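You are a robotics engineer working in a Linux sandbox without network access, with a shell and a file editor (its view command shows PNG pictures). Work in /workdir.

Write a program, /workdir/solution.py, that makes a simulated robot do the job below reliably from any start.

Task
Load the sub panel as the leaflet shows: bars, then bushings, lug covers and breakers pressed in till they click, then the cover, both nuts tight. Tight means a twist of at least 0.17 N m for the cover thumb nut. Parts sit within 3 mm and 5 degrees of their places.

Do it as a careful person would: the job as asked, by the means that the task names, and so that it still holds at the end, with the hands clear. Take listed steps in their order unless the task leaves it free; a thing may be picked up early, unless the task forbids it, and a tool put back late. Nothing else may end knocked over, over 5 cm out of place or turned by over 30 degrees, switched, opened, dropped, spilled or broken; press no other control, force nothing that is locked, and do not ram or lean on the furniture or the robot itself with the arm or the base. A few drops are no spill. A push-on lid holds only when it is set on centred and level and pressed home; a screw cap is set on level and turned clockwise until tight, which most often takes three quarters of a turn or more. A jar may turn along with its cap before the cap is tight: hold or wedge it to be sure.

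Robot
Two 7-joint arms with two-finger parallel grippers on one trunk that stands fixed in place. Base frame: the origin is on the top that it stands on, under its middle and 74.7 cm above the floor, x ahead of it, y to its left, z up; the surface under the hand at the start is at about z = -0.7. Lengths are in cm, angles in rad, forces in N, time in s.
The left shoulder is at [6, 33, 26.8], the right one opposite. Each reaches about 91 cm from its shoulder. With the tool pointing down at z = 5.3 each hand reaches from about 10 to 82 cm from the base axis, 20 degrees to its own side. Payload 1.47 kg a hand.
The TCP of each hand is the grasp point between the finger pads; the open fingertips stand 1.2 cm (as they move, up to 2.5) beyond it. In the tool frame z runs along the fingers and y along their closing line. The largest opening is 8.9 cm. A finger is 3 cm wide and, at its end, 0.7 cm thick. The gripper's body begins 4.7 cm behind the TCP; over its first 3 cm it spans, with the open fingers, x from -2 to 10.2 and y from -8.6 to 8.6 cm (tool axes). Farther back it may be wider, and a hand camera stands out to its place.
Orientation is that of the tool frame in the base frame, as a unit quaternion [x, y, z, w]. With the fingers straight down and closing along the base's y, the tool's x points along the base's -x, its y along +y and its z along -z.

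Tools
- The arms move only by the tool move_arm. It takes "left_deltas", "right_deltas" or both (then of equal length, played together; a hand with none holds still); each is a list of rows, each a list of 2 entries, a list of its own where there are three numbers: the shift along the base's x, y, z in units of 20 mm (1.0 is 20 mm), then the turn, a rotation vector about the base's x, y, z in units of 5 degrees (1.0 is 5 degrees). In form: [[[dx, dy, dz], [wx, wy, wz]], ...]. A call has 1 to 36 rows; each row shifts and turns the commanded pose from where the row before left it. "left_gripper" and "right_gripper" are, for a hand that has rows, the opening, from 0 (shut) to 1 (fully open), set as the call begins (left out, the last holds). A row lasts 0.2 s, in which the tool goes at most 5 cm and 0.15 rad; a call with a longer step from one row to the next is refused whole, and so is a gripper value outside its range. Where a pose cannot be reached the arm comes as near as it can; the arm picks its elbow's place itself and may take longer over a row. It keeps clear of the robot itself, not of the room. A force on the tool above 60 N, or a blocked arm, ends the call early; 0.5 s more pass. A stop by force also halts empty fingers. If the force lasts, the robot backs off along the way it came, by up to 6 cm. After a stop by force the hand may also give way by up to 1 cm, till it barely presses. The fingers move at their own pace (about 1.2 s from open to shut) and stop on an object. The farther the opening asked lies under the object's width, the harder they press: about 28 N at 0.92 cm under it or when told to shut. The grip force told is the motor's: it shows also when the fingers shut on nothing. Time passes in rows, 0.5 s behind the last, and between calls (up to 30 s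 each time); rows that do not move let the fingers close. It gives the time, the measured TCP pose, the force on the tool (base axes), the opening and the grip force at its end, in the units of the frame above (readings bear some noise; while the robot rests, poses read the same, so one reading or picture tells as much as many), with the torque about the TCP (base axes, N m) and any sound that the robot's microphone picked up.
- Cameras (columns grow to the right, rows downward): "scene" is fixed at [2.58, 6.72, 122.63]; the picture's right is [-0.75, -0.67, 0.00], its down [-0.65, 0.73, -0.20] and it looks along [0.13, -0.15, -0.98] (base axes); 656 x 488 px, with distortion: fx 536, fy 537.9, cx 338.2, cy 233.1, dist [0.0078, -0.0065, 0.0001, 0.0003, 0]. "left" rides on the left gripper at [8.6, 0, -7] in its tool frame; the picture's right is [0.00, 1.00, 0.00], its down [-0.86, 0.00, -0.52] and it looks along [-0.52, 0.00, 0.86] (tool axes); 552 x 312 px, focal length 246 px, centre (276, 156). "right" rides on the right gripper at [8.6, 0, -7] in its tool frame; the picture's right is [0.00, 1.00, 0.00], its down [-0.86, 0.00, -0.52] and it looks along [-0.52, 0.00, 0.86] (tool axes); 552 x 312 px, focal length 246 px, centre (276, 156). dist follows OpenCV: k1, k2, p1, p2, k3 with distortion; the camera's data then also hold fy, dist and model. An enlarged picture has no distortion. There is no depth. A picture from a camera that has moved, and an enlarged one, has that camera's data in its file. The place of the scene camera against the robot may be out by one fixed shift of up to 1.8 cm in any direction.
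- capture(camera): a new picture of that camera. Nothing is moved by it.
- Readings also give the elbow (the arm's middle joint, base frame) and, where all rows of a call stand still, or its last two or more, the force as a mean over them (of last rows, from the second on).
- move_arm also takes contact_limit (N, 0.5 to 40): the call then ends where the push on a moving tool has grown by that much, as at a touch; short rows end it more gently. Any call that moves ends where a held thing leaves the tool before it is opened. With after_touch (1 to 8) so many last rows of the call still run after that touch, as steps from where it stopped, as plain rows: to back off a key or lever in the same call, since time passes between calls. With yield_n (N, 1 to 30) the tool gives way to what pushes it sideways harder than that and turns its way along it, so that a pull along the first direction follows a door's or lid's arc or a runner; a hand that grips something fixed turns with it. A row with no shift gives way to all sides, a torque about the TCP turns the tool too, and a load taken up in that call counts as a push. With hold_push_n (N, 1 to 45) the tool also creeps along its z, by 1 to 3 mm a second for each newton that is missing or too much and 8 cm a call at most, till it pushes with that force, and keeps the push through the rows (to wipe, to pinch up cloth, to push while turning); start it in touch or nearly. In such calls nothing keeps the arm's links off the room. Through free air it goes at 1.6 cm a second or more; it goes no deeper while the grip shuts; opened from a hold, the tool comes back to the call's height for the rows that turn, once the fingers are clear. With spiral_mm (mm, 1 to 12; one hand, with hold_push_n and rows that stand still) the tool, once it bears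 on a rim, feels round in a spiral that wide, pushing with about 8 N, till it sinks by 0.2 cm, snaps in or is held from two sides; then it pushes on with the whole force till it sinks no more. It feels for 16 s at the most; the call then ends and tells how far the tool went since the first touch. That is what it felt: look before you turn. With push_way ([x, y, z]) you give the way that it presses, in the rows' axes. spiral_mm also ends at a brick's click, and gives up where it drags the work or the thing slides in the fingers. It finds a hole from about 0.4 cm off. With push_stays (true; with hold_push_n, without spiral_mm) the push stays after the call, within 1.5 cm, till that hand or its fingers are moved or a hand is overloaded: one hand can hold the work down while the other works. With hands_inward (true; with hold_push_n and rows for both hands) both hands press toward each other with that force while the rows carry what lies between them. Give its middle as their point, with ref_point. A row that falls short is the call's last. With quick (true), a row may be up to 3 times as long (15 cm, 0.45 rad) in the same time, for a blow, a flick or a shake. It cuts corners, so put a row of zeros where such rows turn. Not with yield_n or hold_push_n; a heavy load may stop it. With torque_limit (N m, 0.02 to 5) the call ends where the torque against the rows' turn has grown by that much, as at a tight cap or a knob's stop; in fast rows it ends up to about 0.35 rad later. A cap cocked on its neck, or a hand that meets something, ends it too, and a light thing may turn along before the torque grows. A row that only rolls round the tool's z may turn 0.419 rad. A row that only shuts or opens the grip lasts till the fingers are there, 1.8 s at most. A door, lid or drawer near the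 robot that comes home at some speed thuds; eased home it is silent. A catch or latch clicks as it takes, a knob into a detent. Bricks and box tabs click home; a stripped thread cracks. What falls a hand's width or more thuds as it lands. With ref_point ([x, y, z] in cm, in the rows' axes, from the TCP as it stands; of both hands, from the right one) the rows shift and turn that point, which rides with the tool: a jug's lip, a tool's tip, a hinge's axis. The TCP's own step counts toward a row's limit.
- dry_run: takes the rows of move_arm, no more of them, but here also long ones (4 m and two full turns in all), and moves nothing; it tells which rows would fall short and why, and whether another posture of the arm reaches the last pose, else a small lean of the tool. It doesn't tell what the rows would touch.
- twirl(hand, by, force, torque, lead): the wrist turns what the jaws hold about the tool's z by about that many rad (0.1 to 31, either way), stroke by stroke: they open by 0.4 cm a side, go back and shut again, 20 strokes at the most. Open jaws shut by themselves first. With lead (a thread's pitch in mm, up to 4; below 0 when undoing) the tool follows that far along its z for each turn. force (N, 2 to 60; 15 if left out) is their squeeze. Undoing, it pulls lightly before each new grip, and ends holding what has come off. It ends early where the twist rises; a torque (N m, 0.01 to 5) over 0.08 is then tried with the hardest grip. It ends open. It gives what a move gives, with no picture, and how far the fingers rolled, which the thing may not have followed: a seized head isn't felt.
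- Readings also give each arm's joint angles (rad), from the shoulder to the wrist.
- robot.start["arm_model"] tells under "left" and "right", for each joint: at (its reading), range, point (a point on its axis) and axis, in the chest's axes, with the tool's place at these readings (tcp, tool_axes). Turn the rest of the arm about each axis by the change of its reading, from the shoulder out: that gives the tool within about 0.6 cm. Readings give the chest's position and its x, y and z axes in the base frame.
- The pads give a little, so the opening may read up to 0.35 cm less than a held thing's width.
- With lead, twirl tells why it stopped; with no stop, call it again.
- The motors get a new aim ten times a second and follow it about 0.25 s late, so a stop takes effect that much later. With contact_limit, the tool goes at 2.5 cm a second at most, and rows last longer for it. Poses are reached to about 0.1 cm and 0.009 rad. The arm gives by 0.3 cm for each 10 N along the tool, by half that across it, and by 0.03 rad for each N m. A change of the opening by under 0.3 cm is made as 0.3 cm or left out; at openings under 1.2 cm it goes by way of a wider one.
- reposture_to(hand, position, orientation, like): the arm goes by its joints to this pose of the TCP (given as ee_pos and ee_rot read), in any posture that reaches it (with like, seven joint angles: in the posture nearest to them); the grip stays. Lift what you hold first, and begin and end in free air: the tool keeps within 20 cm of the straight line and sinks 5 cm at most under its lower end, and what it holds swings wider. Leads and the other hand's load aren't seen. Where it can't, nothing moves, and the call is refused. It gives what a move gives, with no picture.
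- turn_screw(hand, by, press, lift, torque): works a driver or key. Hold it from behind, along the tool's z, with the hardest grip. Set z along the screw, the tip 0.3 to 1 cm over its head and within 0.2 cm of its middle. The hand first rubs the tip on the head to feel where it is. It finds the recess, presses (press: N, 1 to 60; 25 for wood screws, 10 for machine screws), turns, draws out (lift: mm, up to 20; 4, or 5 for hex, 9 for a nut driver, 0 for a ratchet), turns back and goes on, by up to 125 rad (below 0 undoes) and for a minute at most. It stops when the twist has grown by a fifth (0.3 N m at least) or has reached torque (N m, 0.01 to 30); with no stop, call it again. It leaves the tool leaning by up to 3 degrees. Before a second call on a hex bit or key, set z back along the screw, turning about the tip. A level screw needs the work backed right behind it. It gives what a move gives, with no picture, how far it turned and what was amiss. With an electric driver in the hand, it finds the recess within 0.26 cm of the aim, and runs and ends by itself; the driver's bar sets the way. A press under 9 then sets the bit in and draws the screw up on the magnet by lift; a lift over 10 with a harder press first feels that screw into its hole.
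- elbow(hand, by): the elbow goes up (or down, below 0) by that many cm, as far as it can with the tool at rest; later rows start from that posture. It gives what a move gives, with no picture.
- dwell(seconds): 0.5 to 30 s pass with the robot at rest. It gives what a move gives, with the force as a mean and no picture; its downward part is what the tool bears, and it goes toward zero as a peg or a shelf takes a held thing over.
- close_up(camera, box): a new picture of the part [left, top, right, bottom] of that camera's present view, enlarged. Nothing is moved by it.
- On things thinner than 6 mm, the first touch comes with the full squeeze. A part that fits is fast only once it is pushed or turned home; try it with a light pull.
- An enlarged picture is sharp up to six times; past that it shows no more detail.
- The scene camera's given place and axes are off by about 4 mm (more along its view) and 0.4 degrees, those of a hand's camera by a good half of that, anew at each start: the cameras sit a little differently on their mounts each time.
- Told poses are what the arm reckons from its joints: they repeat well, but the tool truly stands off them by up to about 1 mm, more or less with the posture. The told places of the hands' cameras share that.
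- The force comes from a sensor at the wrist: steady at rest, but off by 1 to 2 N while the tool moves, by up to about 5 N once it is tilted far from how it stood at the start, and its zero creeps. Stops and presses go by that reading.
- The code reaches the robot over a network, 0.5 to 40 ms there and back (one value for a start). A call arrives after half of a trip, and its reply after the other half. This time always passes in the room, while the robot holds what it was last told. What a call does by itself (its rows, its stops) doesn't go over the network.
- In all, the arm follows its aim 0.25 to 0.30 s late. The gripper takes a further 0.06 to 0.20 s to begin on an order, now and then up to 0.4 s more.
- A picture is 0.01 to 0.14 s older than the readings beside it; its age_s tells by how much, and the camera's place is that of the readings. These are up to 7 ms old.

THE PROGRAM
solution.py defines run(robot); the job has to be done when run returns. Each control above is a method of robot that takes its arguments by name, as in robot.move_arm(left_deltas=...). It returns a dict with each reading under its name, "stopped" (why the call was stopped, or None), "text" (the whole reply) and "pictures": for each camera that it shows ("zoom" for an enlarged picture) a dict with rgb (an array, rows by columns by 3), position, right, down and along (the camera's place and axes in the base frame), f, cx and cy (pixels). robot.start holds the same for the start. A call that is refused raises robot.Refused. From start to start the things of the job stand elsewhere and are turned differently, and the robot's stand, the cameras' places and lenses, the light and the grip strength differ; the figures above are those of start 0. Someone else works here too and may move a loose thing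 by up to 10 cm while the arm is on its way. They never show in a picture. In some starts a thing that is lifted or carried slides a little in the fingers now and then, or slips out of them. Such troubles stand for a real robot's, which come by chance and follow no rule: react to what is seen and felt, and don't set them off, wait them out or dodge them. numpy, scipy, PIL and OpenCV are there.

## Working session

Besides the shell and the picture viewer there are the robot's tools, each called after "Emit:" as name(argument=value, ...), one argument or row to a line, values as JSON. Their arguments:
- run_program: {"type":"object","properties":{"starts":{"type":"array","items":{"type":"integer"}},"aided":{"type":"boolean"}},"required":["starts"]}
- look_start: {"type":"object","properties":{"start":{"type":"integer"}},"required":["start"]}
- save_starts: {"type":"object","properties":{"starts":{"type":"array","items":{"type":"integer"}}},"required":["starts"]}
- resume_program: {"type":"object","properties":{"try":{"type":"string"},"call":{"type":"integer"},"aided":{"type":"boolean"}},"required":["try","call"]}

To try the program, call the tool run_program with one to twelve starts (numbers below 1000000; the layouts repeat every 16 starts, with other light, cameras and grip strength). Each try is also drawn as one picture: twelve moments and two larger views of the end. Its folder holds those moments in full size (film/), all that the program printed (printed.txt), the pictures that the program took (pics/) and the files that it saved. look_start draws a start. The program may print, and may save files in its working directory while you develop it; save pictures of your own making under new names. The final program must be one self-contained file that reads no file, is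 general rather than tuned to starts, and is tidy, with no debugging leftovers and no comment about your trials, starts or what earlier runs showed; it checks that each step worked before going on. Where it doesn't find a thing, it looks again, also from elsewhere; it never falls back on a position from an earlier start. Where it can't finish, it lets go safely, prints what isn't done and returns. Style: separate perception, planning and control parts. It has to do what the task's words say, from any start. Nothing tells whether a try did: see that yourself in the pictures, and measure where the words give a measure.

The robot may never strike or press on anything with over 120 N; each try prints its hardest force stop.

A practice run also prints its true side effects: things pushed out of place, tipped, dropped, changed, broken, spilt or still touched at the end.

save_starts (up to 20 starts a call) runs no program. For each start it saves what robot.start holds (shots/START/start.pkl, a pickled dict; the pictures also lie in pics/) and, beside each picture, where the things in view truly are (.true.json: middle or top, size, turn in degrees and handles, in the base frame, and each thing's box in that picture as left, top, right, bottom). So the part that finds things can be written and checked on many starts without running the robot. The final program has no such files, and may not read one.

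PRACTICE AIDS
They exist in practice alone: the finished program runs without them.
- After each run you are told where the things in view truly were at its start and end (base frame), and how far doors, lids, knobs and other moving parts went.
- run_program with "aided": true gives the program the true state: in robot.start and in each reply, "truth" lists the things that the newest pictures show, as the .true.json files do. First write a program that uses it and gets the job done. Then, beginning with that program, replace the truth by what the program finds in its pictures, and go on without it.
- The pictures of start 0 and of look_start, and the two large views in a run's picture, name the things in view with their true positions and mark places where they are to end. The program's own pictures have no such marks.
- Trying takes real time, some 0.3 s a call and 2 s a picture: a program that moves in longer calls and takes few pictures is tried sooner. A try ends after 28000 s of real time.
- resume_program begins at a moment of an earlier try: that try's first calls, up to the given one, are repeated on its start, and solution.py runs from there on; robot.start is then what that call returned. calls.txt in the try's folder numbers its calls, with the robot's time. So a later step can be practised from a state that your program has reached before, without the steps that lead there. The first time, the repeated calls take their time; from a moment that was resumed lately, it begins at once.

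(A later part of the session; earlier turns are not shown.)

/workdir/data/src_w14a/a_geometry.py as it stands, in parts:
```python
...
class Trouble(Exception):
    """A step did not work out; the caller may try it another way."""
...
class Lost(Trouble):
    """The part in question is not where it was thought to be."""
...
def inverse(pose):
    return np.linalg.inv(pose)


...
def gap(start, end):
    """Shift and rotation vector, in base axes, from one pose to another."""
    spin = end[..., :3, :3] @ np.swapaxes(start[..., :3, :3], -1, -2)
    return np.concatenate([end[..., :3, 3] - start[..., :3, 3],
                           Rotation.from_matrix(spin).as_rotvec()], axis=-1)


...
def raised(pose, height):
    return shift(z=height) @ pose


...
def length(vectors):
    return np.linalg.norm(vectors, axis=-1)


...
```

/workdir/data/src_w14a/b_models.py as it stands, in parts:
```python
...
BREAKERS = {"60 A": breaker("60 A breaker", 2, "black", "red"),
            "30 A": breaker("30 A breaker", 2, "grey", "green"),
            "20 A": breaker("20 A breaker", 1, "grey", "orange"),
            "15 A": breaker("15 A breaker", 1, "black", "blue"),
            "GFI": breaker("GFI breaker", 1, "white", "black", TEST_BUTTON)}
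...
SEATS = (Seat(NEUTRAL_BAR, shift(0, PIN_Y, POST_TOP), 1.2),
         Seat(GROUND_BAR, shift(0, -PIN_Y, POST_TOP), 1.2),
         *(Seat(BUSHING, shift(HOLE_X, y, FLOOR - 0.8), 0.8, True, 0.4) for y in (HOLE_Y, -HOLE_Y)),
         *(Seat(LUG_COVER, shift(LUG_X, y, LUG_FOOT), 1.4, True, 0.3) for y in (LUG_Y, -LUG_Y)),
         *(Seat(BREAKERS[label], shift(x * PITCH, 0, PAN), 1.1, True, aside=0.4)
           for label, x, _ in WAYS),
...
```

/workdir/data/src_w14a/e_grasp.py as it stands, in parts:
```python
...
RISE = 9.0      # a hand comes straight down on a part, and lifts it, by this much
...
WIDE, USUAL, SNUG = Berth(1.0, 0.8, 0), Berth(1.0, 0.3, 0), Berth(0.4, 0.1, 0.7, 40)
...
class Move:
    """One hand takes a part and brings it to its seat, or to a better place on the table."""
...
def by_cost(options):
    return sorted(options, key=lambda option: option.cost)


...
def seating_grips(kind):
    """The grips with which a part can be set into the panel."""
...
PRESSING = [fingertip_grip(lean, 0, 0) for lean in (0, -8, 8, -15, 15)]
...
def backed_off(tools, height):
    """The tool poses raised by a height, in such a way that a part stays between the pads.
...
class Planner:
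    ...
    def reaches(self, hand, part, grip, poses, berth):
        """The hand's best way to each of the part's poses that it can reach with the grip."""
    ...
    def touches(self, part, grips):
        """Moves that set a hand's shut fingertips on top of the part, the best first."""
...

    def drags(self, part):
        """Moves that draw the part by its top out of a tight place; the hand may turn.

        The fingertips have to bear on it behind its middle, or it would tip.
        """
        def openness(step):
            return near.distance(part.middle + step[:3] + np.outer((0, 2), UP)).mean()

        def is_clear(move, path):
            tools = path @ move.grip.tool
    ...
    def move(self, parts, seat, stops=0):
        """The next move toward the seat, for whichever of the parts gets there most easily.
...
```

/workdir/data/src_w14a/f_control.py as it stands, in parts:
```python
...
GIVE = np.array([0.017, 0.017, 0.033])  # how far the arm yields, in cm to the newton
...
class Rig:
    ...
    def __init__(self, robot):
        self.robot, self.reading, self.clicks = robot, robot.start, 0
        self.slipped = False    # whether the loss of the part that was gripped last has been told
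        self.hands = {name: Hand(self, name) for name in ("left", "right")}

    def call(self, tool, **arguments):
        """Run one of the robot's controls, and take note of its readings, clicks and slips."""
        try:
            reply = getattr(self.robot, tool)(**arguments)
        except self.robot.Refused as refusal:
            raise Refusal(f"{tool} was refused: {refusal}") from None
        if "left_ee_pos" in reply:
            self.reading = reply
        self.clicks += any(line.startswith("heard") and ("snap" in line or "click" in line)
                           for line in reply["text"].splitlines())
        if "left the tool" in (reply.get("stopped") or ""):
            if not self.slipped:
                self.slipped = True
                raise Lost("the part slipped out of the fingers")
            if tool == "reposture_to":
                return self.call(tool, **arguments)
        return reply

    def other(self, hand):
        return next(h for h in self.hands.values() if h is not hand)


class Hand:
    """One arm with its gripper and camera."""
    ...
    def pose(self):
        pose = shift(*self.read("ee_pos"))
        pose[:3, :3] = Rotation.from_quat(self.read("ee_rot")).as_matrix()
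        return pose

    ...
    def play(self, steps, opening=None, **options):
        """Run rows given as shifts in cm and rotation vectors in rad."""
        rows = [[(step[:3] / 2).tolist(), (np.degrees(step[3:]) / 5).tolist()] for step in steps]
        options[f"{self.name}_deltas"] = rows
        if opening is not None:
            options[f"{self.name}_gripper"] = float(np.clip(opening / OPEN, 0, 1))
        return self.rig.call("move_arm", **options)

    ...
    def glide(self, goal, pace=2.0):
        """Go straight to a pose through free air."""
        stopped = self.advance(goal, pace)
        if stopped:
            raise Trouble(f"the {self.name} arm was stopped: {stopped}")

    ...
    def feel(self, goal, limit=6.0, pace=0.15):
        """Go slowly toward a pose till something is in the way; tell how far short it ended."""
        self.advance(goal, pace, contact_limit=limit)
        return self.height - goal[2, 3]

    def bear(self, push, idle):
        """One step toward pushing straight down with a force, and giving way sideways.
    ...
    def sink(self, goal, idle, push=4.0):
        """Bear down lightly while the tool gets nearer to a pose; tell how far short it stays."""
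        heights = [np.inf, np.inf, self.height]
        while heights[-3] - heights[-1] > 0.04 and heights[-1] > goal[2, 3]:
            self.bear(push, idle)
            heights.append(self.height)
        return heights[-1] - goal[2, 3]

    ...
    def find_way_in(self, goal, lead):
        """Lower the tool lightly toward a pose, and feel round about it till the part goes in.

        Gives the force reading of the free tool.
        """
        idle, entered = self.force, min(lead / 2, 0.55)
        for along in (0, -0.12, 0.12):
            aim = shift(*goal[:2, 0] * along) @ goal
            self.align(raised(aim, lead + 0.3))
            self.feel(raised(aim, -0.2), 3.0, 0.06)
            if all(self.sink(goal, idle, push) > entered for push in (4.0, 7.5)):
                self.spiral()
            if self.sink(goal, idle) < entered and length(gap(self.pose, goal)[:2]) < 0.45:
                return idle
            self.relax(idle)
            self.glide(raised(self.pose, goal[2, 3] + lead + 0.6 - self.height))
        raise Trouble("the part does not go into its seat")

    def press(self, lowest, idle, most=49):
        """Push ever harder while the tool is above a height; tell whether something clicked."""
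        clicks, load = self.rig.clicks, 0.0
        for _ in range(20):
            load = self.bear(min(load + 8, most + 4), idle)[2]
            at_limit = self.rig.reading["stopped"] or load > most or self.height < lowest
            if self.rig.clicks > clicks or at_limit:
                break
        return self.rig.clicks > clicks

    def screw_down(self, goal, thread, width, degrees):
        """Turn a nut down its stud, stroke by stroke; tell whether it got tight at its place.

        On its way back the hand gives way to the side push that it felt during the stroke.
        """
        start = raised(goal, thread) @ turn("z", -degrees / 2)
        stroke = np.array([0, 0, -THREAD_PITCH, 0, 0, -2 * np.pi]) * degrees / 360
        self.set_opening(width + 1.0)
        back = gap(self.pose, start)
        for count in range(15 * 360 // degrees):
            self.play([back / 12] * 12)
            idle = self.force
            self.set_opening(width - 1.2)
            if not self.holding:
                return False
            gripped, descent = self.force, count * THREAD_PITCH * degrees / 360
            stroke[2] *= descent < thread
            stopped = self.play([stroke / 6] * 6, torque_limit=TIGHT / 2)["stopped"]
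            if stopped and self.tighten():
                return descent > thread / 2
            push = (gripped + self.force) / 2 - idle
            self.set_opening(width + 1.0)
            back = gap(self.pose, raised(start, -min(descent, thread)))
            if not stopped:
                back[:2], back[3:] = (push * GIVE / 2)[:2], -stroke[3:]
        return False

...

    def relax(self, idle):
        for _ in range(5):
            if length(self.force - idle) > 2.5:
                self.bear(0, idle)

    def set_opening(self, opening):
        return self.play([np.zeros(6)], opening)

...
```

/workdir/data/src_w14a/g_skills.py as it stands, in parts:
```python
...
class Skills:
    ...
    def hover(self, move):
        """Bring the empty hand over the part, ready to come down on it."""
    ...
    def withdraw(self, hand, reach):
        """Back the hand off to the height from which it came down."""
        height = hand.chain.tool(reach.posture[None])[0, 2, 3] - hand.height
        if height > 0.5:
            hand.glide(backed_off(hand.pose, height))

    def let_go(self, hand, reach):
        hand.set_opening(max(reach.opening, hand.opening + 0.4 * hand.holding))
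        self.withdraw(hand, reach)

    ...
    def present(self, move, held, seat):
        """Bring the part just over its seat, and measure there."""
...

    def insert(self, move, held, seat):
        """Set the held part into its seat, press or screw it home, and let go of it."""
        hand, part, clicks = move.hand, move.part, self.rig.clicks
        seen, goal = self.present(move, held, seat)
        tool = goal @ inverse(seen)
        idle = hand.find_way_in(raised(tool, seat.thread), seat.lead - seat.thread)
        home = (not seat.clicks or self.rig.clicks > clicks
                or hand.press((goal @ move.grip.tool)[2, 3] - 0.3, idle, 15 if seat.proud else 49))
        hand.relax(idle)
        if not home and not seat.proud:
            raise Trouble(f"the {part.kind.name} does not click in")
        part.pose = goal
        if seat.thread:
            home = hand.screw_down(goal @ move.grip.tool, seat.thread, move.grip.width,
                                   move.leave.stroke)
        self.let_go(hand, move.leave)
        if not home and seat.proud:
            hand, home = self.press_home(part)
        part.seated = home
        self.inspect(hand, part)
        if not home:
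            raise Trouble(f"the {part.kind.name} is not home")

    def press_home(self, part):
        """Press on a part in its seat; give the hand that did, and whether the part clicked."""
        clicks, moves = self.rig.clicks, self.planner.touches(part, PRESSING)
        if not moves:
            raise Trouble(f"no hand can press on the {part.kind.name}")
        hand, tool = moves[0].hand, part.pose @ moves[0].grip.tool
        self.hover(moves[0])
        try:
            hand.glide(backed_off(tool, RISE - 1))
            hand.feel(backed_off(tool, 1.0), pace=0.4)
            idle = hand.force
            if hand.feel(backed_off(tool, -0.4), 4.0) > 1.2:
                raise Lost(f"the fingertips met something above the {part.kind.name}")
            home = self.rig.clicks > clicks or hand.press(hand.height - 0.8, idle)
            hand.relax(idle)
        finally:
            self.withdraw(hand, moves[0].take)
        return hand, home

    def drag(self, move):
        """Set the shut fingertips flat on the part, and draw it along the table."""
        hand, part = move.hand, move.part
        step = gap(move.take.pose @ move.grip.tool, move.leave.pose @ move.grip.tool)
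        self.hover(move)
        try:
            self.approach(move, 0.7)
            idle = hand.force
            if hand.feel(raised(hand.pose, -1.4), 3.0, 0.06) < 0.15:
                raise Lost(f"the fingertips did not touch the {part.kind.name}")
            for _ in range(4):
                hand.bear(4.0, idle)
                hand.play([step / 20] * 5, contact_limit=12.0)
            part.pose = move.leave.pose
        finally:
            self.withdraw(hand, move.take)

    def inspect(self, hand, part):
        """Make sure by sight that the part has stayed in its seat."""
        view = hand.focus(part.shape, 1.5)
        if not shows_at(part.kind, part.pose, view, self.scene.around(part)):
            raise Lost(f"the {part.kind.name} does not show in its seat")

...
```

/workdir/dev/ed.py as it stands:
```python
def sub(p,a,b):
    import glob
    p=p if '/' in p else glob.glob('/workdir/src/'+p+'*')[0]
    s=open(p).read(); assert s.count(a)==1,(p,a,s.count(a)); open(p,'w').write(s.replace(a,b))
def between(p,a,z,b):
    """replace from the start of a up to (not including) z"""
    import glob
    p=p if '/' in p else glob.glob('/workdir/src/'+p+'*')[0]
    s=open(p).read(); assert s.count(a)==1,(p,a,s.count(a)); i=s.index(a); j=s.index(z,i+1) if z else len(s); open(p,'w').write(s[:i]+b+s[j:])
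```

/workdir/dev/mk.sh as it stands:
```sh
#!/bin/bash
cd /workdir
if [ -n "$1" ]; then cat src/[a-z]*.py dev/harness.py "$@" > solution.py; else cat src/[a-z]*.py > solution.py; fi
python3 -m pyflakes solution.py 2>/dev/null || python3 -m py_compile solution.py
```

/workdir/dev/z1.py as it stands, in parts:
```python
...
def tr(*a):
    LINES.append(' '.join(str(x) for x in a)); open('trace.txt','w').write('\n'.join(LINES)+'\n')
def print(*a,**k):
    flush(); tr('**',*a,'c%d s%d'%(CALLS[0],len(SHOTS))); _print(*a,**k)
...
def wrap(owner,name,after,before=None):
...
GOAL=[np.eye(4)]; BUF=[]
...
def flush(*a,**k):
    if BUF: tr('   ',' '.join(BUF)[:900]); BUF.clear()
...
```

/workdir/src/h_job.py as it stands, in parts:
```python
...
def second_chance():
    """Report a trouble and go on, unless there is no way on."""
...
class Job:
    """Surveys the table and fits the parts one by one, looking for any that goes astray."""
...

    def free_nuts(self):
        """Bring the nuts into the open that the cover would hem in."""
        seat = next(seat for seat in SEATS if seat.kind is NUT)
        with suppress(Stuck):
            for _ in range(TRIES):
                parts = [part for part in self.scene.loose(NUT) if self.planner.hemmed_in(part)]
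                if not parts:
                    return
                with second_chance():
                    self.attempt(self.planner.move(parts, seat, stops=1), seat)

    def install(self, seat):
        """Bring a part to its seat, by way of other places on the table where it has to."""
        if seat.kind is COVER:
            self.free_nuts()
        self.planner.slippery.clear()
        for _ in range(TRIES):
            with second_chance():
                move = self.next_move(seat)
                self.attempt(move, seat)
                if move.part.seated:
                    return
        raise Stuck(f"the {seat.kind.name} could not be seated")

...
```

```bash
cd /workdir && grep -B4 "heard: pop" runs/060_start98/trace.txt | cut -c1-150; python3 dev/lg.py 060_start98 left 555 565 | cut -c1-170 | head -0; for h in left right; do python3 dev/lg.py 060_start98 $h 557 564 | cut -c1-210; done; sed -n 1,178p src/b_models.py
```

```text
20 A breaker right SEAT from [32.0 -12.0 2.7] up1.0 w4.4 tilt0 cost8 c516 t823
  seen [-0.11 -0.09 -0.23] [-0 0 0] s133  [-0.01 0.03 0.01]0.73 [-0.01 0.01 0.00]0.76 [0.03 -0.05 -0.00]0.71
  inhand [-0.01 -0.07 -0.02] [0.7 0.0 0.8] 0.78 s137 panel [-0.04 0.00 0.15] 0.72
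    [-0.02,-0.02>1.17] 1.06/0 0.86/1 0.73/0 0.65/1 0.65/1 0.64/4 0.58/4 0.57/5 0.57/6 spiral[-0.17,0.02>-0.09] | -0.09/0(6) -0.09/-1
   heard: pop c563
557 move_arm {} [-35.93,52.88,47.33] F [0.0,0.0,-0.1] T [0.01,0.0,0.0] 8.63 0.0
558 move_arm {} [-35.93,52.88,47.33] F [0.0,-0.1,-0.1] T [0.02,0.0,0.0] 8.63 0.0
559 move_arm {} [-35.93,52.88,47.33] F [0.1,0.0,0.0] T [0.0,0.0,0.0] 8.63 0.1
560 move_arm {hold_push_n: 8, spiral_mm: 3, push_way: [0, 0, [-35.92,52.88,47.33] F [0.1,0.2,-0.2] T [-0.01,0.0,0.0] 8.63 0.0 heard: snap stopped in row 6 (right hand): it sank and bears again, or is held from 
561 move_arm {} [-35.93,52.88,47.33] F [0.2,0.1,0.0] T [-0.01,0.02,0.01] 8.63 0.1
562 move_arm {} [-35.93,52.88,47.33] F [0.0,0.2,-0.1] T [-0.01,0.0,0.01] 8.63 0.0
563 move_arm {right_gripper: 0.5416666666666666} [-35.93,52.89,47.33] F [0.0,0.0,-0.2] T [0.01,-0.01,0.01] 8.63 0.0 heard: pop
564 move_arm {} [-35.93,52.88,47.33] F [-0.1,0.0,-0.1] T [0.01,-0.02,0.01] 8.63 0.0 heard: snap
557 move_arm {} [28.97,18.33,11.09] F [-0.6,-4.7,3.8] T [-0.21,-0.16,-0.12] 4.41 27.8
558 move_arm {} [28.97,18.33,11.08] F [-0.7,-4.6,4.4] T [-0.22,-0.15,-0.11] 4.41 28.2
559 move_arm {} [28.97,18.33,11.08] F [-2.1,-5.0,6.1] T [-0.27,-0.14,-0.14] 4.41 27.8
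560 move_arm {hold_push_n: 8, spiral_mm: 3, push_way: [0, 0, [28.94,18.18,10.42] F [-0.6,2.8,-2.6] T [0.32,-0.41,0.0] 4.41 27.8 heard: snap stopped in row 6 (right hand): it sank and bears again, or is held fro
561 move_arm {} [28.95,18.18,10.42] F [0.2,2.2,-0.1] T [-0.61,0.03,0.0] 4.41 28.6
562 move_arm {} [28.95,18.18,10.42] F [-1.4,-1.7,-0.8] T [0.22,-0.19,0.11] 4.41 28.5
563 move_arm {right_gripper: 0.5416666666666666} [28.95,18.18,10.42] F [0.0,-0.2,0.1] T [0.03,0.0,0.03] 4.83 0.1 heard: pop
564 move_arm {} [28.96,18.27,19.59] F [-0.2,-0.3,-0.5] T [0.05,-0.04,0.02] 4.83 0.0 heard: snap
# =============================================================================
# Models: the panel, its parts and the robot
# =============================================================================
# The panel's frame lies on the table under its middle. Its x runs along the
# row of breakers, away from the lugs; its y points to the neutral bar.

FLOOR, PAN, RIM = 2.1, 4.5, 8.9
PITCH = 2.54
PIN_X, PIN_Y, POST_TOP = 5.5, 6.3, 4.5
HOLE_X, HOLE_Y = 12.6, 3.0
LUG_X, LUG_Y, LUG_FOOT = -12.78, 2.6, 3.9
STUDS, STUD_TOP = ((-13.6, 7.1), (13.6, -7.1)), 10.6
COVER_THICK, KNOB_Y = 0.25, 5.0
SHOULDER, FACE = 4.19, 5.58
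LABEL_Y = (-0.61, 1.21)
# The row of breakers: each label, its middle in pitches and its poles.
WAYS = (("60 A", -3.0, 2), ("20 A", -1.5, 1), ("15 A", -0.5, 1),
        ("30 A", 1.0, 2), ("GFI", 2.5, 1), ("15 A", 3.5, 1))

LABELS = union(box((x * PITCH - n * PITCH / 2 + 0.19, x * PITCH + n * PITCH / 2 - 0.19),
                   LABEL_Y, (PAN, PAN)) for _, x, n in WAYS)
CASE = union([box(15.25, (8.5 * s, 8.75 * s), (FLOOR - 0.2, RIM)) for s in (-1, 1)]
             + [box((15.0 * s, 15.25 * s), 8.75, (FLOOR - 0.2, RIM)) for s in (-1, 1)]
             + [box(15.0, 8.5, (FLOOR - 0.2, FLOOR))])
BULK = box(15.25, 8.75, (0, RIM))
BATTENS = union(box((6.7 * s, 10.3 * s), 10.5, (0, FLOOR - 0.2)) for s in (-1, 1))
INSIDE = union(
    [box(10.35, 3.9, (FLOOR, PAN)), box((-13.55, -10.35), 3.9, (FLOOR, LUG_FOOT))]
    + [box(10.35, (3.9 * s, 4.15 * s), (FLOOR, 5.3)) for s in (-1, 1)]
    + [box((x * PITCH - 0.07, x * PITCH + 0.07), (2.03, 3.25), (PAN, 5.6))
       for x in np.arange(-3.5, 4)]
    + [cylinder(PIN_X * a, PIN_Y * b, d, z) for a in (-1, 1) for b in (-1, 1)
       for d, z in ((1.4, (FLOOR, POST_TOP)), (0.5, (POST_TOP, 5.7)))]
    + [box((LUG_X - 0.7, LUG_X + 0.7), (LUG_Y * s - 0.7, LUG_Y * s + 0.7), (LUG_FOOT, 5.3))
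       for s in (-1, 1)]
    + [cylinder(HOLE_X, HOLE_Y * s, 2.2, (FLOOR, FLOOR)) for s in (-1, 1)]
    + [cylinder(x, y, d, z) for x, y in STUDS
       for d, z in ((1.4, (FLOOR, RIM)), (0.6, (RIM, STUD_TOP)))])
PANEL = CASE + INSIDE + LABELS

# The leaflet's frame lies under the middle of its front edge, x pointing behind it.
LEAFLET_FACE = box((0, 29.7), 21.0, (-0.2, 0)).at(turn("y", -62))
LEAFLET = LEAFLET_FACE + box((7, 19.5), 16.0, (0, 12)) + box((0.5, 19.5), 21.0, (0, 1))


# How paints show: hue in degrees, saturation, and the log of their lightness against the table.
PAINTS = {"black": (0, 0, -0.8), "grey": (0, 0, 0.2), "white": (0, 0, 0.65),
          "steel": (35, 0.1, 0.2), "copper": (21, 0.68, 0.1), "yellow": (43, 0.84, 0.55),
          "red": (4, 0.74, -0.2), "orange": (21, 0.73, 0.2), "blue": (222, 0.65, -0.15),
          "green": (128, 0.44, -0.5)}
PALE = ("grey", "white", "steel")


@dataclass(frozen=True, eq=False)
class Kind:
    """A kind of part. Its frame lies under its middle when it stands as it will in the panel."""

    name: str
    shape: Shape
    paints: tuple   # the colours of its first solids
    rests: tuple    # the turns from upright into each outline that it can show on the table
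    twins: tuple    # the turns about its middle that change that outline little
    folds: int      # how many ways round it fits its place; 0 if any way does
    faces: tuple    # boxes and cylinders that the fingers may take across their y
    holds: tuple    # places (x, y, z) for the fingertips that leave it free to go into the panel
    leans: tuple = (0,)     # and the angles by which the fingers may lean there
    clarity: float = 0.4    # the share of its edges that a close view has to bear out

    @cached_property
    def corners(self):
        points = self.shape.skin(0.5)
        return points[ConvexHull(points).vertices]

    @cached_property
    def middle(self):
        return shift(*(self.corners.min(0) + self.corners.max(0)) / 2)

    @cached_property
    def radius(self):
        return length(self.corners - self.middle[:3, 3]).max()

    @cached_property
    def size(self):
        return round(float(self.shape.halves[0].prod() * self.shape.halves[0, 1]), 1)

    def lying(self, attitude):
        """Its pose in that attitude with its middle over the origin and its lowest point at 0."""
        pose = attitude @ inverse(self.middle)
        return raised(pose, -moved(pose, self.corners)[:, 2].min())

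    @cached_property
    def spins(self):
        """The turns about its z that make no difference to it."""
        return np.array([turn("z", a) for a in range(0, 360, 360 // (self.folds or 36))])

    @cached_property
    def attitudes(self):
        """One turn from upright for each face that it can lie on."""
        turns = [rest @ twin for rest in self.rests for twin in self.twins]
        return list({tuple(np.round(t[2, :3]).astype(int)): t for t in turns[::-1]}.values())

    def is_usual(self, pose):
        """Whether it lies as such parts mostly do: in its first rest, or the mirror of it."""
        return pose[2, 2] > -0.5 and abs(pose[2, :3] @ self.rests[0][2, :3]) > 0.9

    def nearest_spin(self, pose, like):
        """Of the poses that make no difference to it, the one most like another."""
        step = 360 / (self.folds or 36000)
        return pose @ turn("z", step * round(heading(inverse(pose) @ like) / step))

    def lookalikes(self, pose):
        return [pose @ self.middle @ twin @ inverse(self.middle) for twin in self.twins]


SAME, QUARTER = np.eye(4), turn("z", 90)
ON_SIDE, ON_END, OVER = turn("y", 90), turn("x", 90), turn("x", 180)


def breaker(name, poles, body, toggle, extra=Shape()):
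    """The slot that takes the stab is at the +y end; the toggle is nearer the other."""
    side = poles * PITCH / 2 - 0.05
    block, crown = box(side, 3.79, (0, SHOULDER)), box(side - 0.02, 2.18, (SHOULDER, FACE))
    marks = union(box((x - 0.15, x + 0.15), (-3.79, -1.7), (0, 0)).at(OVER)
                  + cylinder(x, -3.08, 0.69, (SHOULDER, SHOULDER))
                  for x in spread(side - 1.22, 3.0))
    shape = block + box(side - 0.68, (-1.16, -0.33), (FACE, 6.55)) + crown + marks + extra
    faces = (crown, block, box(3.79, side, (0, SHOULDER)).at(QUARTER),
             box(side, (0, FACE), (-2.18, -0.8)).at(ON_END))
    return Kind(name, shape, (body, toggle), (ON_SIDE, SAME, ON_END), (SAME, turn("z", 180)), 1,
                faces, ((max(0.0, 1.7 - side), 0, SHOULDER + 0.15),))


def bar(name, metal):
    """The screws are on top; two holes take the panel's pins.

    Its long edges show alike wherever it is along them, so they alone are not enough to go by.
    """
    block = box(7.0, 0.55, (0, 1.6))
    slots = union(box((x - 0.25, x + 0.25), 0.05, (1.6, 1.6)) for x in range(-4, 5))
    pin_holes = union(cylinder(PIN_X * s, 0, 0.6, (0.8, 0.8)).at(shift(z=0.8) @ face)
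                      for s in (-1, 1) for face in (SAME, OVER))
    wire_holes = union(cylinder(x, 0, 0.38, (0.55, 0.55)).at(shift(z=0.68) @ turn("x", angle))
                       for x in range(-4, 5) for angle in (-90, 90))
    faces = (block, box(7.0, (0, 1.6), 0.55).at(ON_END))
    return Kind(name, block + slots + pin_holes + wire_holes, (metal,), (SAME, ON_END),
                (SAME, OVER), 2, faces, tuple((x, 0, 0.7) for x in (0, -2, 2)), clarity=0.7)


NEUTRAL_BAR, GROUND_BAR = bar("neutral bar", "grey"), bar("ground bar", "copper")
TEST_BUTTON = box(0.45, (0.13, 0.69), (FACE, 5.75))
BREAKERS = {"60 A": breaker("60 A breaker", 2, "black", "red"),
            "30 A": breaker("30 A breaker", 2, "grey", "green"),
            "20 A": breaker("20 A breaker", 1, "grey", "orange"),
            "15 A": breaker("15 A breaker", 1, "black", "blue"),
            "GFI": breaker("GFI breaker", 1, "white", "black", TEST_BUTTON)}
HEAD, DISC = cylinder(0, 0, 2.9, (0.8, 2.2)), cylinder(0, 0, 2.64, (0.35, 1.5))
BUSHING = Kind("bushing", union(
    [HEAD, cylinder(0, 0, 2.1, (0, 0.8)), cylinder(0, 0, 2.6, (2.3, 2.3)),
     cylinder(0, 0, 1.6, (2.3, 2.3)), cylinder(0, 0, 1.6, (0, 0)).at(OVER)]),
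    ("black",), (SAME, ON_SIDE, OVER), (SAME, OVER), 0, (HEAD,), ((0, 0, 1.55),), (0, -10, 10))
CUBE = box(1.04, 1.04, (0, 2.08))
GROOVE = union(box(1.0, 0.02, (1.04, 1.04)).at(turn("z", a) @ shift(z=1.8) @ ON_END)
               for a in range(0, 360, 90))
LUG_COVER = Kind("lug cover", CUBE + GROOVE + box(0.79, 0.79, (0, 0)).at(OVER),
                 ("yellow",), (SAME,), (SAME, OVER, *(turn(a, d) for a in "xy" for d in (-90, 90))),
                 4, (CUBE,), ((0, 0, 1.1),), (0, -10, 10))
NUT = Kind("thumb nut", union(
    [DISC, cylinder(0, 0, 1.6, (0, 0.35)), cylinder(0, 0, 0.64, (1.5, 1.5)),
     cylinder(0, 0, 0.64, (0, 0)).at(OVER)]),
    ("steel",), (SAME, ON_SIDE), (SAME, OVER), 0, (DISC,), ((0, 0, 0.5),))
KNOBS = tuple(cylinder(0, KNOB_Y * s, 2.17, (1.4, 2.5)) for s in (-1, 1))
COVER = Kind("cover", union(
    [box(15.55, 9.05, (0, COVER_THICK)), *KNOBS, box(10.2, 2.35, (COVER_THICK, COVER_THICK))]
    + [cylinder(0, KNOB_Y * s, 1.35, (COVER_THICK, 1.4)) for s in (-1, 1)]
    + [cylinder(x, y, 0.82, (COVER_THICK, COVER_THICK)) for x, y in STUDS]),
    ("grey", "black"), (SAME,), (SAME,), 2, KNOBS[:1], ((0, -KNOB_Y, COVER_THICK + 0.1),))
```

```bash
cd /workdir && cat dev/ed.py; sed -n 1,30p src/a_geometry.py; sed -n 1,75p src/c9_scene.py; cat dev/w2.py
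```

```text
def sub(p,a,b):
    import glob
    p=p if '/' in p else glob.glob('/workdir/src/'+p+'*')[0]
    s=open(p).read(); assert s.count(a)==1,(p,a,s.count(a)); open(p,'w').write(s.replace(a,b))
def between(p,a,z,b):
    """replace from the start of a up to (not including) z"""
    import glob
    p=p if '/' in p else glob.glob('/workdir/src/'+p+'*')[0]
    s=open(p).read(); assert s.count(a)==1,(p,a,s.count(a)); i=s.index(a); j=s.index(z,i+1) if z else len(s); open(p,'w').write(s[:i]+b+s[j:])
"""Load the sub panel: bars, bushings, lug covers, breakers, cover and nuts.

The file has five parts: geometry and models, perception, planning, control,
and the job itself. Lengths are in cm, forces in N, poses are 4 x 4 matrices
in the base frame unless a name or comment says otherwise.
"""
import heapq
import itertools
from collections import defaultdict, deque
from contextlib import contextmanager, suppress
from dataclasses import dataclass, field, replace
from functools import cached_property, lru_cache

import cv2
import numpy as np
from scipy import ndimage
from scipy.spatial import ConvexHull
from scipy.spatial.transform import Rotation

RANDOM = np.random.default_rng(0)
UP = np.array([0.0, 0.0, 1.0])


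class Trouble(Exception):
    """A step did not work out; the caller may try it another way."""


class Refusal(Trouble):
    """The robot would not take a call; nothing has moved."""

# =============================================================================
# Perception: what is known of the work
# =============================================================================

@dataclass(eq=False)
class Part:
    """One of the things to be fitted, loose or in its seat."""

    kind: Kind
    pose: np.ndarray
    seated: bool = False
    looks: dict = field(default_factory=dict)   # how like each kind it looked from close by

    def lead(self, rival):
        """How much more like its own kind than like another it is known to look."""
        return 0.1 + self.looks.get(self.kind, 0.1) - self.looks.get(rival, 0)

    @property
    def shape(self):
        return self.kind.shape.at(self.pose)

    @property
    def middle(self):
        return (self.pose @ self.kind.middle)[:3, 3]

    @property
    def top(self):
        """A level frame over its middle, as high as its highest point."""
        return shift(*self.middle[:2], moved(self.pose, self.kind.corners)[:, 2].max())


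@dataclass
class Scene:
    """The table with all that is known to be on it."""

    table: float = -0.6
    top: Shape = None
    panel: np.ndarray = None
    fixtures: Shape = field(default_factory=Shape)
    strays: Shape = field(default_factory=Shape)    # things seen, but not known for what they are
    parts: list = field(default_factory=list)

    def things(self, but=None):
        """All that stands on the table and is known for what it is, except one part."""
        shapes = [MAST, PLATES, self.fixtures] + [p.shape for p in self.parts if p is not but]
        if self.panel is not None:
            shapes.append((CASE + INSIDE + BATTENS).at(self.panel))
        return union(shapes)

    def around(self, part):
        """What may hide a part from a camera close to it."""
        return self.things(part).near(part.middle, 20)

    def footprints(self):
        """What is known to hide the table."""
        return self.things() + COLUMNS + BULK.at(self.panel)

    def obstacles(self, but=None):
        return self.things(but) + self.strays

    def room(self, but=None, headroom=0.0):
        """The obstacles together with the table top and the wall behind it."""
        return (self.obstacles(but) + box(200, 200, (-50, self.table + headroom))
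                + box((75, 200), 200, (0, 200)))

    def is_over_panel(self, point):
        return BULK.cut(FLOOR).at(self.panel).distance(point) < 0

    def ground(self, kind, pose):
        """The table's height by a part; one that lies on it shows that best."""
        lowest = moved(pose, kind.corners)[:, 2].min()
        return lowest if lowest < self.table + 0.3 else self.table

    def settled(self, kind, pose):
        """The pose of a part that has come straight down on the table from a pose."""

# practice only: make the seat check fail once for each sort of part
DENIED=set(); _inspect=Skills.inspect
def inspect(sk,hand,part):
    _inspect(sk,hand,part)
    if part.kind.name not in DENIED and part.kind.name[:2] not in ('30','20'):
        DENIED.add(part.kind.name); raise Lost('denied')
Skills.inspect=inspect
wrap(Job,'check_seat',lambda r,c,job,part:tr('  check_seat',part.seated))
```

```bash
cd /workdir && python3 - <<'E'
import sys; sys.path.insert(0,'dev')
from ed import *
sub('f_','''        self.robot, self.reading, self.clicks = robot, robot.start, 0
''','''        self.robot, self.reading = robot, robot.start
        self.clicks = 0         # how many clips have been heard to take, and not to let go again
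        self.latched = False    # whether the clip of the part being fitted is one of them
''')
between('f_','''        self.clicks += any(''','''        if "left the tool" in''','''        self.listen(reply["text"])
''')
sub('f_','''its readings, clicks and slips''','''its readings, sounds and slips''')
sub('f_','''    def other(self, hand):
''','''    def listen(self, text):
        """A clip snaps as it takes a part, and pops as it lets go of it."""
        heard = " ".join(line for line in text.splitlines() if line.startswith("heard"))
        for sound in heard.replace(",", " ").split():
            if sound in ("click", "snap", "pop"):
                self.latched = sound != "pop"
                self.clicks += 1 if self.latched else -1

    def other(self, hand):
''')
sub('f_','''        while heights[-3] - heights[-1] > 0.04 and heights[-1] > goal[2, 3]:
''','''        while goal[2, 3] < heights[-1] < heights[-3] - 0.04 and not self.rig.latched:
''')
between('f_','''    def press(self, lowest''','''    def screw_down''','''    def press(self, lowest, idle, most=49):
        """Push ever harder while the tool is above a height; tell whether the part clicked in.

        On a latched part the force reading chatters, and a hand that gave way to it would pull
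        the part out again. So the hand eases off only by the load that it bore before the click.
        """
        load = 0.0
        for _ in range(20):
            if self.rig.latched or load > most or self.height < lowest:
                break
            steady, load = load, self.bear(min(load + 8, most + 4), idle)[2]
            if self.rig.latched:
                self.play([np.array([0, 0, steady * GIVE[2], 0, 0, 0])])
                return True
            if self.rig.reading["stopped"]:
                break
        return self.rig.latched

    def relax(self, idle):
        """Give way to what is left of the load on a part that is not latched."""
        for _ in range(5):
            if length(self.force - idle) > 2.5 and not self.rig.latched:
                self.bear(0, idle)

''')
between('f_','''    def relax(self, idle):
        for _''','''    def set_opening''','')
between('g_','''    def insert(self''','''    def drag(self''','''    def insert(self, move, held, seat):
        """Set the held part into its seat, press or screw it home, and let go of it."""
        hand, part, rig = move.hand, move.part, self.rig
        seen, goal = self.present(move, held, seat)
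        tool, rig.latched = goal @ move.grip.tool, False
        idle = hand.find_way_in(raised(goal @ inverse(seen), seat.thread), seat.lead - seat.thread)
        home = not seat.clicks or hand.press(tool[2, 3] - 0.3, idle, 15 if seat.proud else 49)
        hand.relax(idle)
        if not home and not seat.proud:
            raise Trouble(f"the {part.kind.name} does not click in")
        part.pose = goal
        if seat.thread:
            home = hand.screw_down(tool, seat.thread, move.grip.width, move.leave.stroke)
        self.let_go(hand, move.leave)
        if seat.clicks and not rig.latched:
            hand = self.press_home(part)
        part.seated = rig.latched if seat.clicks else home
        self.inspect(hand, part)
        if not part.seated:
            raise Trouble(f"the {part.kind.name} is not home")

    def press_home(self, part):
        """Press with the fingertips on a part in its seat; give the hand that did."""
        moves, self.rig.latched = self.planner.presses(part), False
        if not moves:
            raise Trouble(f"no hand can press on the {part.kind.name}")
        hand, tool = moves[0].hand, part.pose @ moves[0].grip.tool
        self.hover(moves[0])
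        try:
            hand.glide(backed_off(tool, RISE - 1))
            hand.feel(backed_off(tool, 1.0), pace=0.4)
            idle = hand.force
            if hand.feel(backed_off(tool, -0.4), 4.0) > 1.2:
                raise Lost(f"the fingertips met something above the {part.kind.name}")
            hand.press(hand.height - 0.8, idle)
            hand.relax(idle)
        finally:
            self.withdraw(hand, moves[0].take)
        return hand

''')
sub('e_','''    def drags(self, part):
''','''    def presses(self, part):
        """Moves that press on a part in its seat; on a breaker's shoulders, to spare its toggle."""
        if part.kind not in BREAKERS.values():
            return self.touches(part, PRESSING)
        berth = replace(SNUG, play=USUAL.play)
        return by_cost(Move(part, hand, grip, reach, reach, False)
                       for hand, grip in itertools.product(self.hands, seating_grips(part.kind))
                       for reach in self.reaches(hand, part, grip, part.pose[None], berth))

    def drags(self, part):
''')
sub('h_','''    def free_nuts(self):
''','''    def check_clips(self):
        """If a clip was heard to let go of a fitted part, press on them all till it takes again."""
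        clipped = [seat.kind for seat in SEATS if seat.clicks]
        for part in self.scene.parts:
            if part.seated and part.kind in clipped and self.rig.clicks < len(clipped):
                with second_chance():
                    self.skills.press_home(part)
        if self.rig.clicks < len(clipped):
            print("Not done: a part was heard to leave its clip, and did not click in again.")

    def free_nuts(self):
''')
sub('h_','''            self.free_nuts()
''','''            self.check_clips()
            self.free_nuts()
''')
E
grep -n "clicks\|latched" src/*.py | cut -c1-150; awk 'length>100' src/*.py; sed -n '/def press(self/,/def screw_down/p' src/f_control.py
```

```text
src/b_models.py:186:    clicks: bool = False
src/f_control.py:15:        self.clicks = 0         # how many clips have been heard to take, and not to let go again
src/f_control.py:16:        self.latched = False    # whether the clip of the part being fitted is one of them
src/f_control.py:42:                self.latched = sound != "pop"
src/f_control.py:43:                self.clicks += 1 if self.latched else -1
src/f_control.py:134:        while goal[2, 3] < heights[-1] < heights[-3] - 0.04 and not self.rig.latched:
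src/f_control.py:163:        On a latched part the force reading chatters, and a hand that gave way to it would pull
src/f_control.py:168:            if self.rig.latched or load > most or self.height < lowest:
src/f_control.py:171:            if self.rig.latched:
src/f_control.py:176:        return self.rig.latched
src/f_control.py:179:        """Give way to what is left of the load on a part that is not latched."""
src/f_control.py:181:            if length(self.force - idle) > 2.5 and not self.rig.latched:
src/g_skills.py:190:        tool, rig.latched = goal @ move.grip.tool, False
src/g_skills.py:192:        home = not seat.clicks or hand.press(tool[2, 3] - 0.3, idle, 15 if seat.proud else 49)
src/g_skills.py:200:        if seat.clicks and not rig.latched:
src/g_skills.py:202:        part.seated = rig.latched if seat.clicks else home
src/g_skills.py:209:        moves, self.rig.latched = self.planner.presses(part), False
src/h_job.py:204:        clipped = [seat.kind for seat in SEATS if seat.clicks]
src/h_job.py:206:            if part.seated and part.kind in clipped and self.rig.clicks < len(clipped):
src/h_job.py:209:        if self.rig.clicks < len(clipped):
    def press(self, lowest, idle, most=49):
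        """Push ever harder while the tool is above a height; tell whether the part clicked in.

        On a latched part the force reading chatters, and a hand that gave way to it would pull
        the part out again. So the hand eases off only by the load that it bore before the click.
        """
        load = 0.0
        for _ in range(20):
            if self.rig.latched or load > most or self.height < lowest:
                break
            steady, load = load, self.bear(min(load + 8, most + 4), idle)[2]
            if self.rig.latched:
                self.play([np.array([0, 0, steady * GIVE[2], 0, 0, 0])])
                return True
            if self.rig.reading["stopped"]:
                break
        return self.rig.latched

    def relax(self, idle):
        """Give way to what is left of the load on a part that is not latched."""
        for _ in range(5):
            if length(self.force - idle) > 2.5 and not self.rig.latched:
                self.bear(0, idle)

    def screw_down(self, goal, thread, width, degrees):
```

```bash
cd /workdir && python3 - <<'E'
import sys; sys.path.insert(0,'dev')
from ed import *
sub('f_','''            if self.sink(goal, idle) < entered and length(gap(self.pose, goal)[:2]) < 0.45:
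                return idle
''','''            is_in = self.sink(goal, idle) < entered and length(gap(self.pose, goal)[:2]) < 0.45
            if is_in or self.rig.latched:
                return idle
''')
L=[l.split() for l in open('runs/064_start130/calls.txt')]
import itertools
out=[]
for k,g in itertools.groupby(L,key=lambda l:l[3]):
    g=list(g); out.append((int(g[0][0]),k[:4],len(g),g))
for i,(c,k,n,g) in enumerate(out):
    if k=='move' and n>=9 and out[i-1][1]=='clos' and out[i-1][2]==2:
        t=[float(L[c-2][1])]+[float(x[1]) for x in g]
        print(c,n,' '.join('%.1f'%(b-a) for a,b in zip(t,t[1:]))[:200],'->',out[i+1][1])
E
cat > dev/w3.py <<'E'
# practice only: pull each part out of its clip once, and press on all before the cover
PULLED=set(); _press=Hand.press
def press(hand,*a):
    r=_press(hand,*a); key=tuple(np.round(hand.pose[:2,3]/1.5))
    if hand.holding and hand.rig.latched and key not in PULLED:
        PULLED.add(key); z=hand.height
        for k in range(14):
            hand.play([np.array([0,0,0.15,0,0,0])]); BUF.append('pull%.0f'%(hand.force-a[1])[2])
            if not hand.rig.latched: break
        hand.feel(raised(hand.pose,z+0.15-hand.height),3.0,0.06)
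    return r
Hand.press=press
_cc=Job.check_clips
def check_clips(job):
    tr('clips',job.rig.clicks); job.rig.clicks-=1; _cc(job); flush(); job.rig.clicks+=1; tr('clips',job.rig.clicks)
Job.check_clips=check_clips
def _ph0(sk,part):
    flush(); m=sk.planner.presses(part); tr('  press_home',part.kind.name,len(m))
    if m: GOAL[0]=part.pose@m[0].grip.tool
wrap(Skills,'press_home',None,_ph0)
E
dev/mk.sh dev/z1.py dev/w3.py
```

```text
179 11 1.0 0.7 0.7 6.1 1.1 1.1 1.2 1.1 1.1 1.3 1.6 -> clos
215 19 1.2 0.7 0.7 3.9 1.1 1.1 1.2 1.1 1.1 1.1 1.1 1.2 1.1 1.1 1.1 1.2 1.4 1.5 2.0 -> repo
270 18 1.2 0.7 0.8 2.5 1.1 1.1 1.2 1.1 1.1 1.1 1.2 1.1 1.1 1.1 1.2 1.1 1.1 1.5 -> clos
318 21 1.2 0.7 0.7 2.0 1.2 1.1 1.1 1.1 4.2 1.1 1.2 1.1 1.1 1.1 1.2 1.1 1.1 1.1 1.0 1.5 3.7 -> repo
463 21 1.4 0.7 0.7 2.3 1.1 1.2 1.1 1.1 3.0 1.2 1.1 1.1 1.1 1.2 1.1 1.1 1.1 1.2 1.1 1.5 4.1 -> repo
563 22 1.6 0.8 0.8 4.8 1.1 1.1 1.2 1.1 1.1 1.1 1.2 1.1 1.1 1.1 1.2 1.1 1.1 1.1 1.2 1.1 1.1 1.5 -> clos
648 20 1.2 0.8 0.7 5.9 1.1 1.2 1.1 1.1 1.1 1.2 1.1 1.1 1.1 1.2 1.1 1.1 1.1 1.2 0.9 1.5 -> clos
895 26 1.3 0.7 0.7 2.1 1.2 1.1 1.1 1.1 1.1 1.2 1.1 1.1 1.1 1.2 1.1 1.1 1.1 1.2 1.1 1.1 1.1 1.2 1.1 1.1 0.9 1.6 -> clos
987 22 1.1 0.7 5.7 1.1 1.1 1.1 1.2 1.1 1.1 1.1 1.2 1.1 1.1 1.1 1.2 1.1 1.1 1.1 1.1 1.2 1.5 1.6 -> clos
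1130 21 1.3 0.7 0.8 5.4 1.1 1.1 1.1 1.2 1.1 1.1 1.1 1.2 1.1 1.1 1.1 1.1 1.2 1.1 1.1 0.9 1.6 -> clos
1237 28 1.3 0.7 0.7 2.9 1.1 1.2 1.1 1.1 4.1 1.2 1.1 1.1 1.1 1.2 1.1 1.1 1.1 1.2 1.1 1.1 1.1 1.2 1.1 1.1 1.1 1.2 1.1 1.5 -> repo
1292 16 1.6 6.2 1.1 1.1 1.1 1.1 1.2 1.1 1.1 1.2 1.1 1.1 1.1 1.1 1.0 1.5 -> clos
1519 103 1.3 3.1 1.1 1.1 1.1 1.2 1.1 1.1 2.9 1.4 1.7 1.1 2.9 1.2 1.8 1.1 2.9 1.3 1.8 1.3 2.9 1.2 1.7 1.5 3.0 1.1 1.7 1.6 2.9 1.1 1.7 1.4 2.9 1.1 1.7 1.1 3.0 1.1 1.7 1.6 2.9 1.1 1.7 1.6 2.9 1.3 1.8 1.5 2.9 1.3  -> twir
1680 105 1.4 0.7 4.4 1.1 1.1 1.2 1.1 1.1 1.1 1.2 2.9 1.1 1.7 1.1 3.0 1.3 1.7 1.5 3.0 1.1 1.7 1.1 3.0 1.3 1.7 1.1 3.0 1.3 1.7 1.1 3.0 1.3 1.7 1.2 2.9 1.3 1.7 1.1 3.0 1.3 1.7 1.1 3.0 1.1 1.7 1.1 3.0 1.1 1.7 1.1  -> twir
```

Emit:
run_program(
  starts=[109,130],
  aided=true,
)

```text
start 109: the program ran to its end; ended at 4094 s after 2620 calls; force stops 0; side effects: none; picture: runs/065_start109/film.png
truly, at the start (base frame, cm): silver neutral bar middle [43.9, -63.7, -0.1], turned 20.0 degrees; copper ground bar middle [46.6, -48.1, -0.1], turned -83.0 degrees; gray panel cover middle [36.5, 15.6, 1.8], turned -99.0 degrees; black double breaker middle [55.5, -54.2, 1.6], turned -135.0 degrees; gray single breaker middle [7.4, -48.7, 0.4], turned -41.0 degrees; black single breaker middle [10.4, -60.1, 0.4], turned 164.0 degrees; gray double breaker middle [26.7, -45.5, 1.6], turned 106.0 degrees; white single breaker middle [37.7, -53.8, 0.4], turned -162.0 degrees; black single breaker middle [22.9, -62.4, 0.4], turned -124.0 degrees; black cable bushing middle [15.1, -8.8, 0.3], turned 63.0 degrees; yellow lug cover middle [50.3, 2.0, 0.2], turned -22.0 degrees; cover thumb nut middle [48.2, -23.3, -0.1], turned -81.0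 degrees; black cable bushing middle [15.9, -24.3, 0.3], turned -40.0 degrees; yellow lug cover middle [39.7, -40.7, 0.2], turned 42.0 degrees; cover thumb nut middle [45.9, -7.7, -0.1], turned 56.0 degrees; panel cover rest middle [42.4, 10.5, -0.2], turned -94.0 degrees
truly, at the end (base frame, cm): silver neutral bar middle [35.9, -24.1, 4.4], turned 88.0 degrees; copper ground bar middle [23.3, -23.6, 4.4], turned 87.0 degrees; gray panel cover middle [29.6, -23.9, 9.3], turned 88.0 degrees; black double breaker middle [29.9, -16.2, 7.0], turned -92.0 degrees; gray single breaker middle [29.8, -20.1, 6.9], turned -92.0 degrees; black single breaker middle [29.2, -32.7, 6.9], turned -93.0 degrees; gray double breaker middle [29.5, -26.4, 6.9], turned -92.0 degrees; white single breaker middle [29.3, -30.2, 6.9], turned -92.0 degrees; black single breaker middle [29.6, -22.6, 6.9], turned -92.0 degrees; yellow lug cover middle [27.5, -11.0, 4.1], turned 178.0 degrees; cover thumb nut middle [37.3, -10.6, 9.1], turned 151.0 degrees; cover thumb nut middle [21.9, -37.2, 9.1], turned -155.0 degrees
Looking again: the part slipped out of the fingers.
Looking again: the part slipped out of the fingers.
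Looking again: the part slipped out of the fingers.
Looking again: the part slipped out of the fingers.
Looking again: the part slipped out of the fingers.
Looking again: the 15 A breaker could not be lifted.
Looking again: the 15 A breaker could not be lifted.
Looking again: the part slipped out of the fingers.
Looking again: the part slipped out of the fingers.
Looking again: the 15 A breaker could not be lifted.
Trying again: the part slipped out of the fingers.
Trying again: the left arm was stopped: stopped in row 3 (left hand): the held thing left the tool; the commanded pose is now the measured one.
Not done: a part was heard to leave its clip, and did not click in again.
The panel is loaded and both nuts are tight.

start 130: the program ran to its end; ended at 3693 s after 2435 calls; force stops 0; side effects: none; picture: runs/065_start130/film.png
truly, at the start (base frame, cm): silver neutral bar middle [57.1, -22.1, 0.2], turned -88.0 degrees; copper ground bar middle [47.2, -0.1, 0.2], turned -93.0 degrees; gray panel cover middle [44.8, 56.3, 2.1], turned -17.0 degrees; black double breaker middle [32.3, -23.5, 1.9], turned -50.0 degrees; gray single breaker middle [29.6, -8.7, 0.7], turned -44.0 degrees; black single breaker middle [19.5, -30.7, 0.7], turned -153.0 degrees; gray double breaker middle [44.2, 23.3, 1.9], turned -5.0 degrees; white single breaker middle [12.5, -9.1, 0.7], turned -81.0 degrees; black single breaker middle [49.3, -19.5, 0.7], turned 97.0 degrees; black cable bushing middle [41.7, 6.1, 0.6], turned -128.0 degrees; yellow lug cover middle [12.5, 24.4, 0.5], turned 66.0 degrees; cover thumb nut middle [18.3, 26.7, 0.2], turned 108.0 degrees; black cable bushing middle [6.5, 21.9, 0.6], turned -42.0 degrees; yellow lug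 cover middle [45.1, 34.1, 0.5], turned 21.0 degrees; cover thumb nut middle [24.9, 33.2, 0.2], turned 67.0 degrees; leaflet middle [64.8, 19.4, 12.7], turned -87.0 degrees
truly, at the end (base frame, cm): silver neutral bar middle [35.4, 15.5, 4.7], turned -86.0 degrees; copper ground bar middle [22.8, 14.6, 4.7], turned 94.0 degrees; gray panel cover middle [44.8, 56.3, 2.1], turned -17.0 degrees; black double breaker middle [28.7, 22.7, 7.2], turned -87.0 degrees; gray single breaker middle [29.6, -8.7, 0.7], turned -44.0 degrees; black single breaker middle [19.5, -30.7, 0.7], turned -153.0 degrees; gray double breaker middle [44.2, 23.3, 1.9], turned -5.0 degrees; white single breaker middle [12.5, -9.1, 0.7], turned -81.0 degrees; black single breaker middle [49.3, -19.5, 0.7], turned 97.0 degrees; black cable bushing middle [33.0, 2.7, 1.9], turned -5.0 degrees; yellow lug cover middle [25.7, 27.7, 4.4], turned 93.0 degrees; cover thumb nut middle [18.3, 26.7, 0.2], turned 108.0 degrees; black cable bushing middle [27.0, 2.3, 1.9], turned 89.0 degrees; yellow lug cover middle [30.9, 28.0, 4.4], turned 5.0 degrees; cover thumb nut middle [24.9, 33.2, 0.2], turned 67.0 degrees
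Looking again: the ground bar has been moved.
Looking again: the part slipped out of the fingers.
Looking again: the 60 A breaker could not be lifted.
Looking again: the 60 A breaker could not be lifted.
Looking again: the 60 A breaker could not be lifted.
Looking again: the 60 A breaker could not be lifted.
Looking again: the 60 A breaker could not be lifted.
Looking again: the 60 A breaker could not be lifted.
Looking again: the 60 A breaker could not be lifted.
Looking again: the 60 A breaker could not be lifted.
Looking again: the 60 A breaker could not be lifted.
Looking again: the 60 A breaker could not be lifted.
Looking again: the 60 A breaker could not be lifted.
Looking again: the 60 A breaker could not be lifted.
Stopped: the 60 A breaker could not be seated. Not fitted: 60 A breaker, 20 A breaker, 15 A breaker, 30 A breaker, GFI breaker, 15 A breaker, cover, thumb nut, thumb nut.
```

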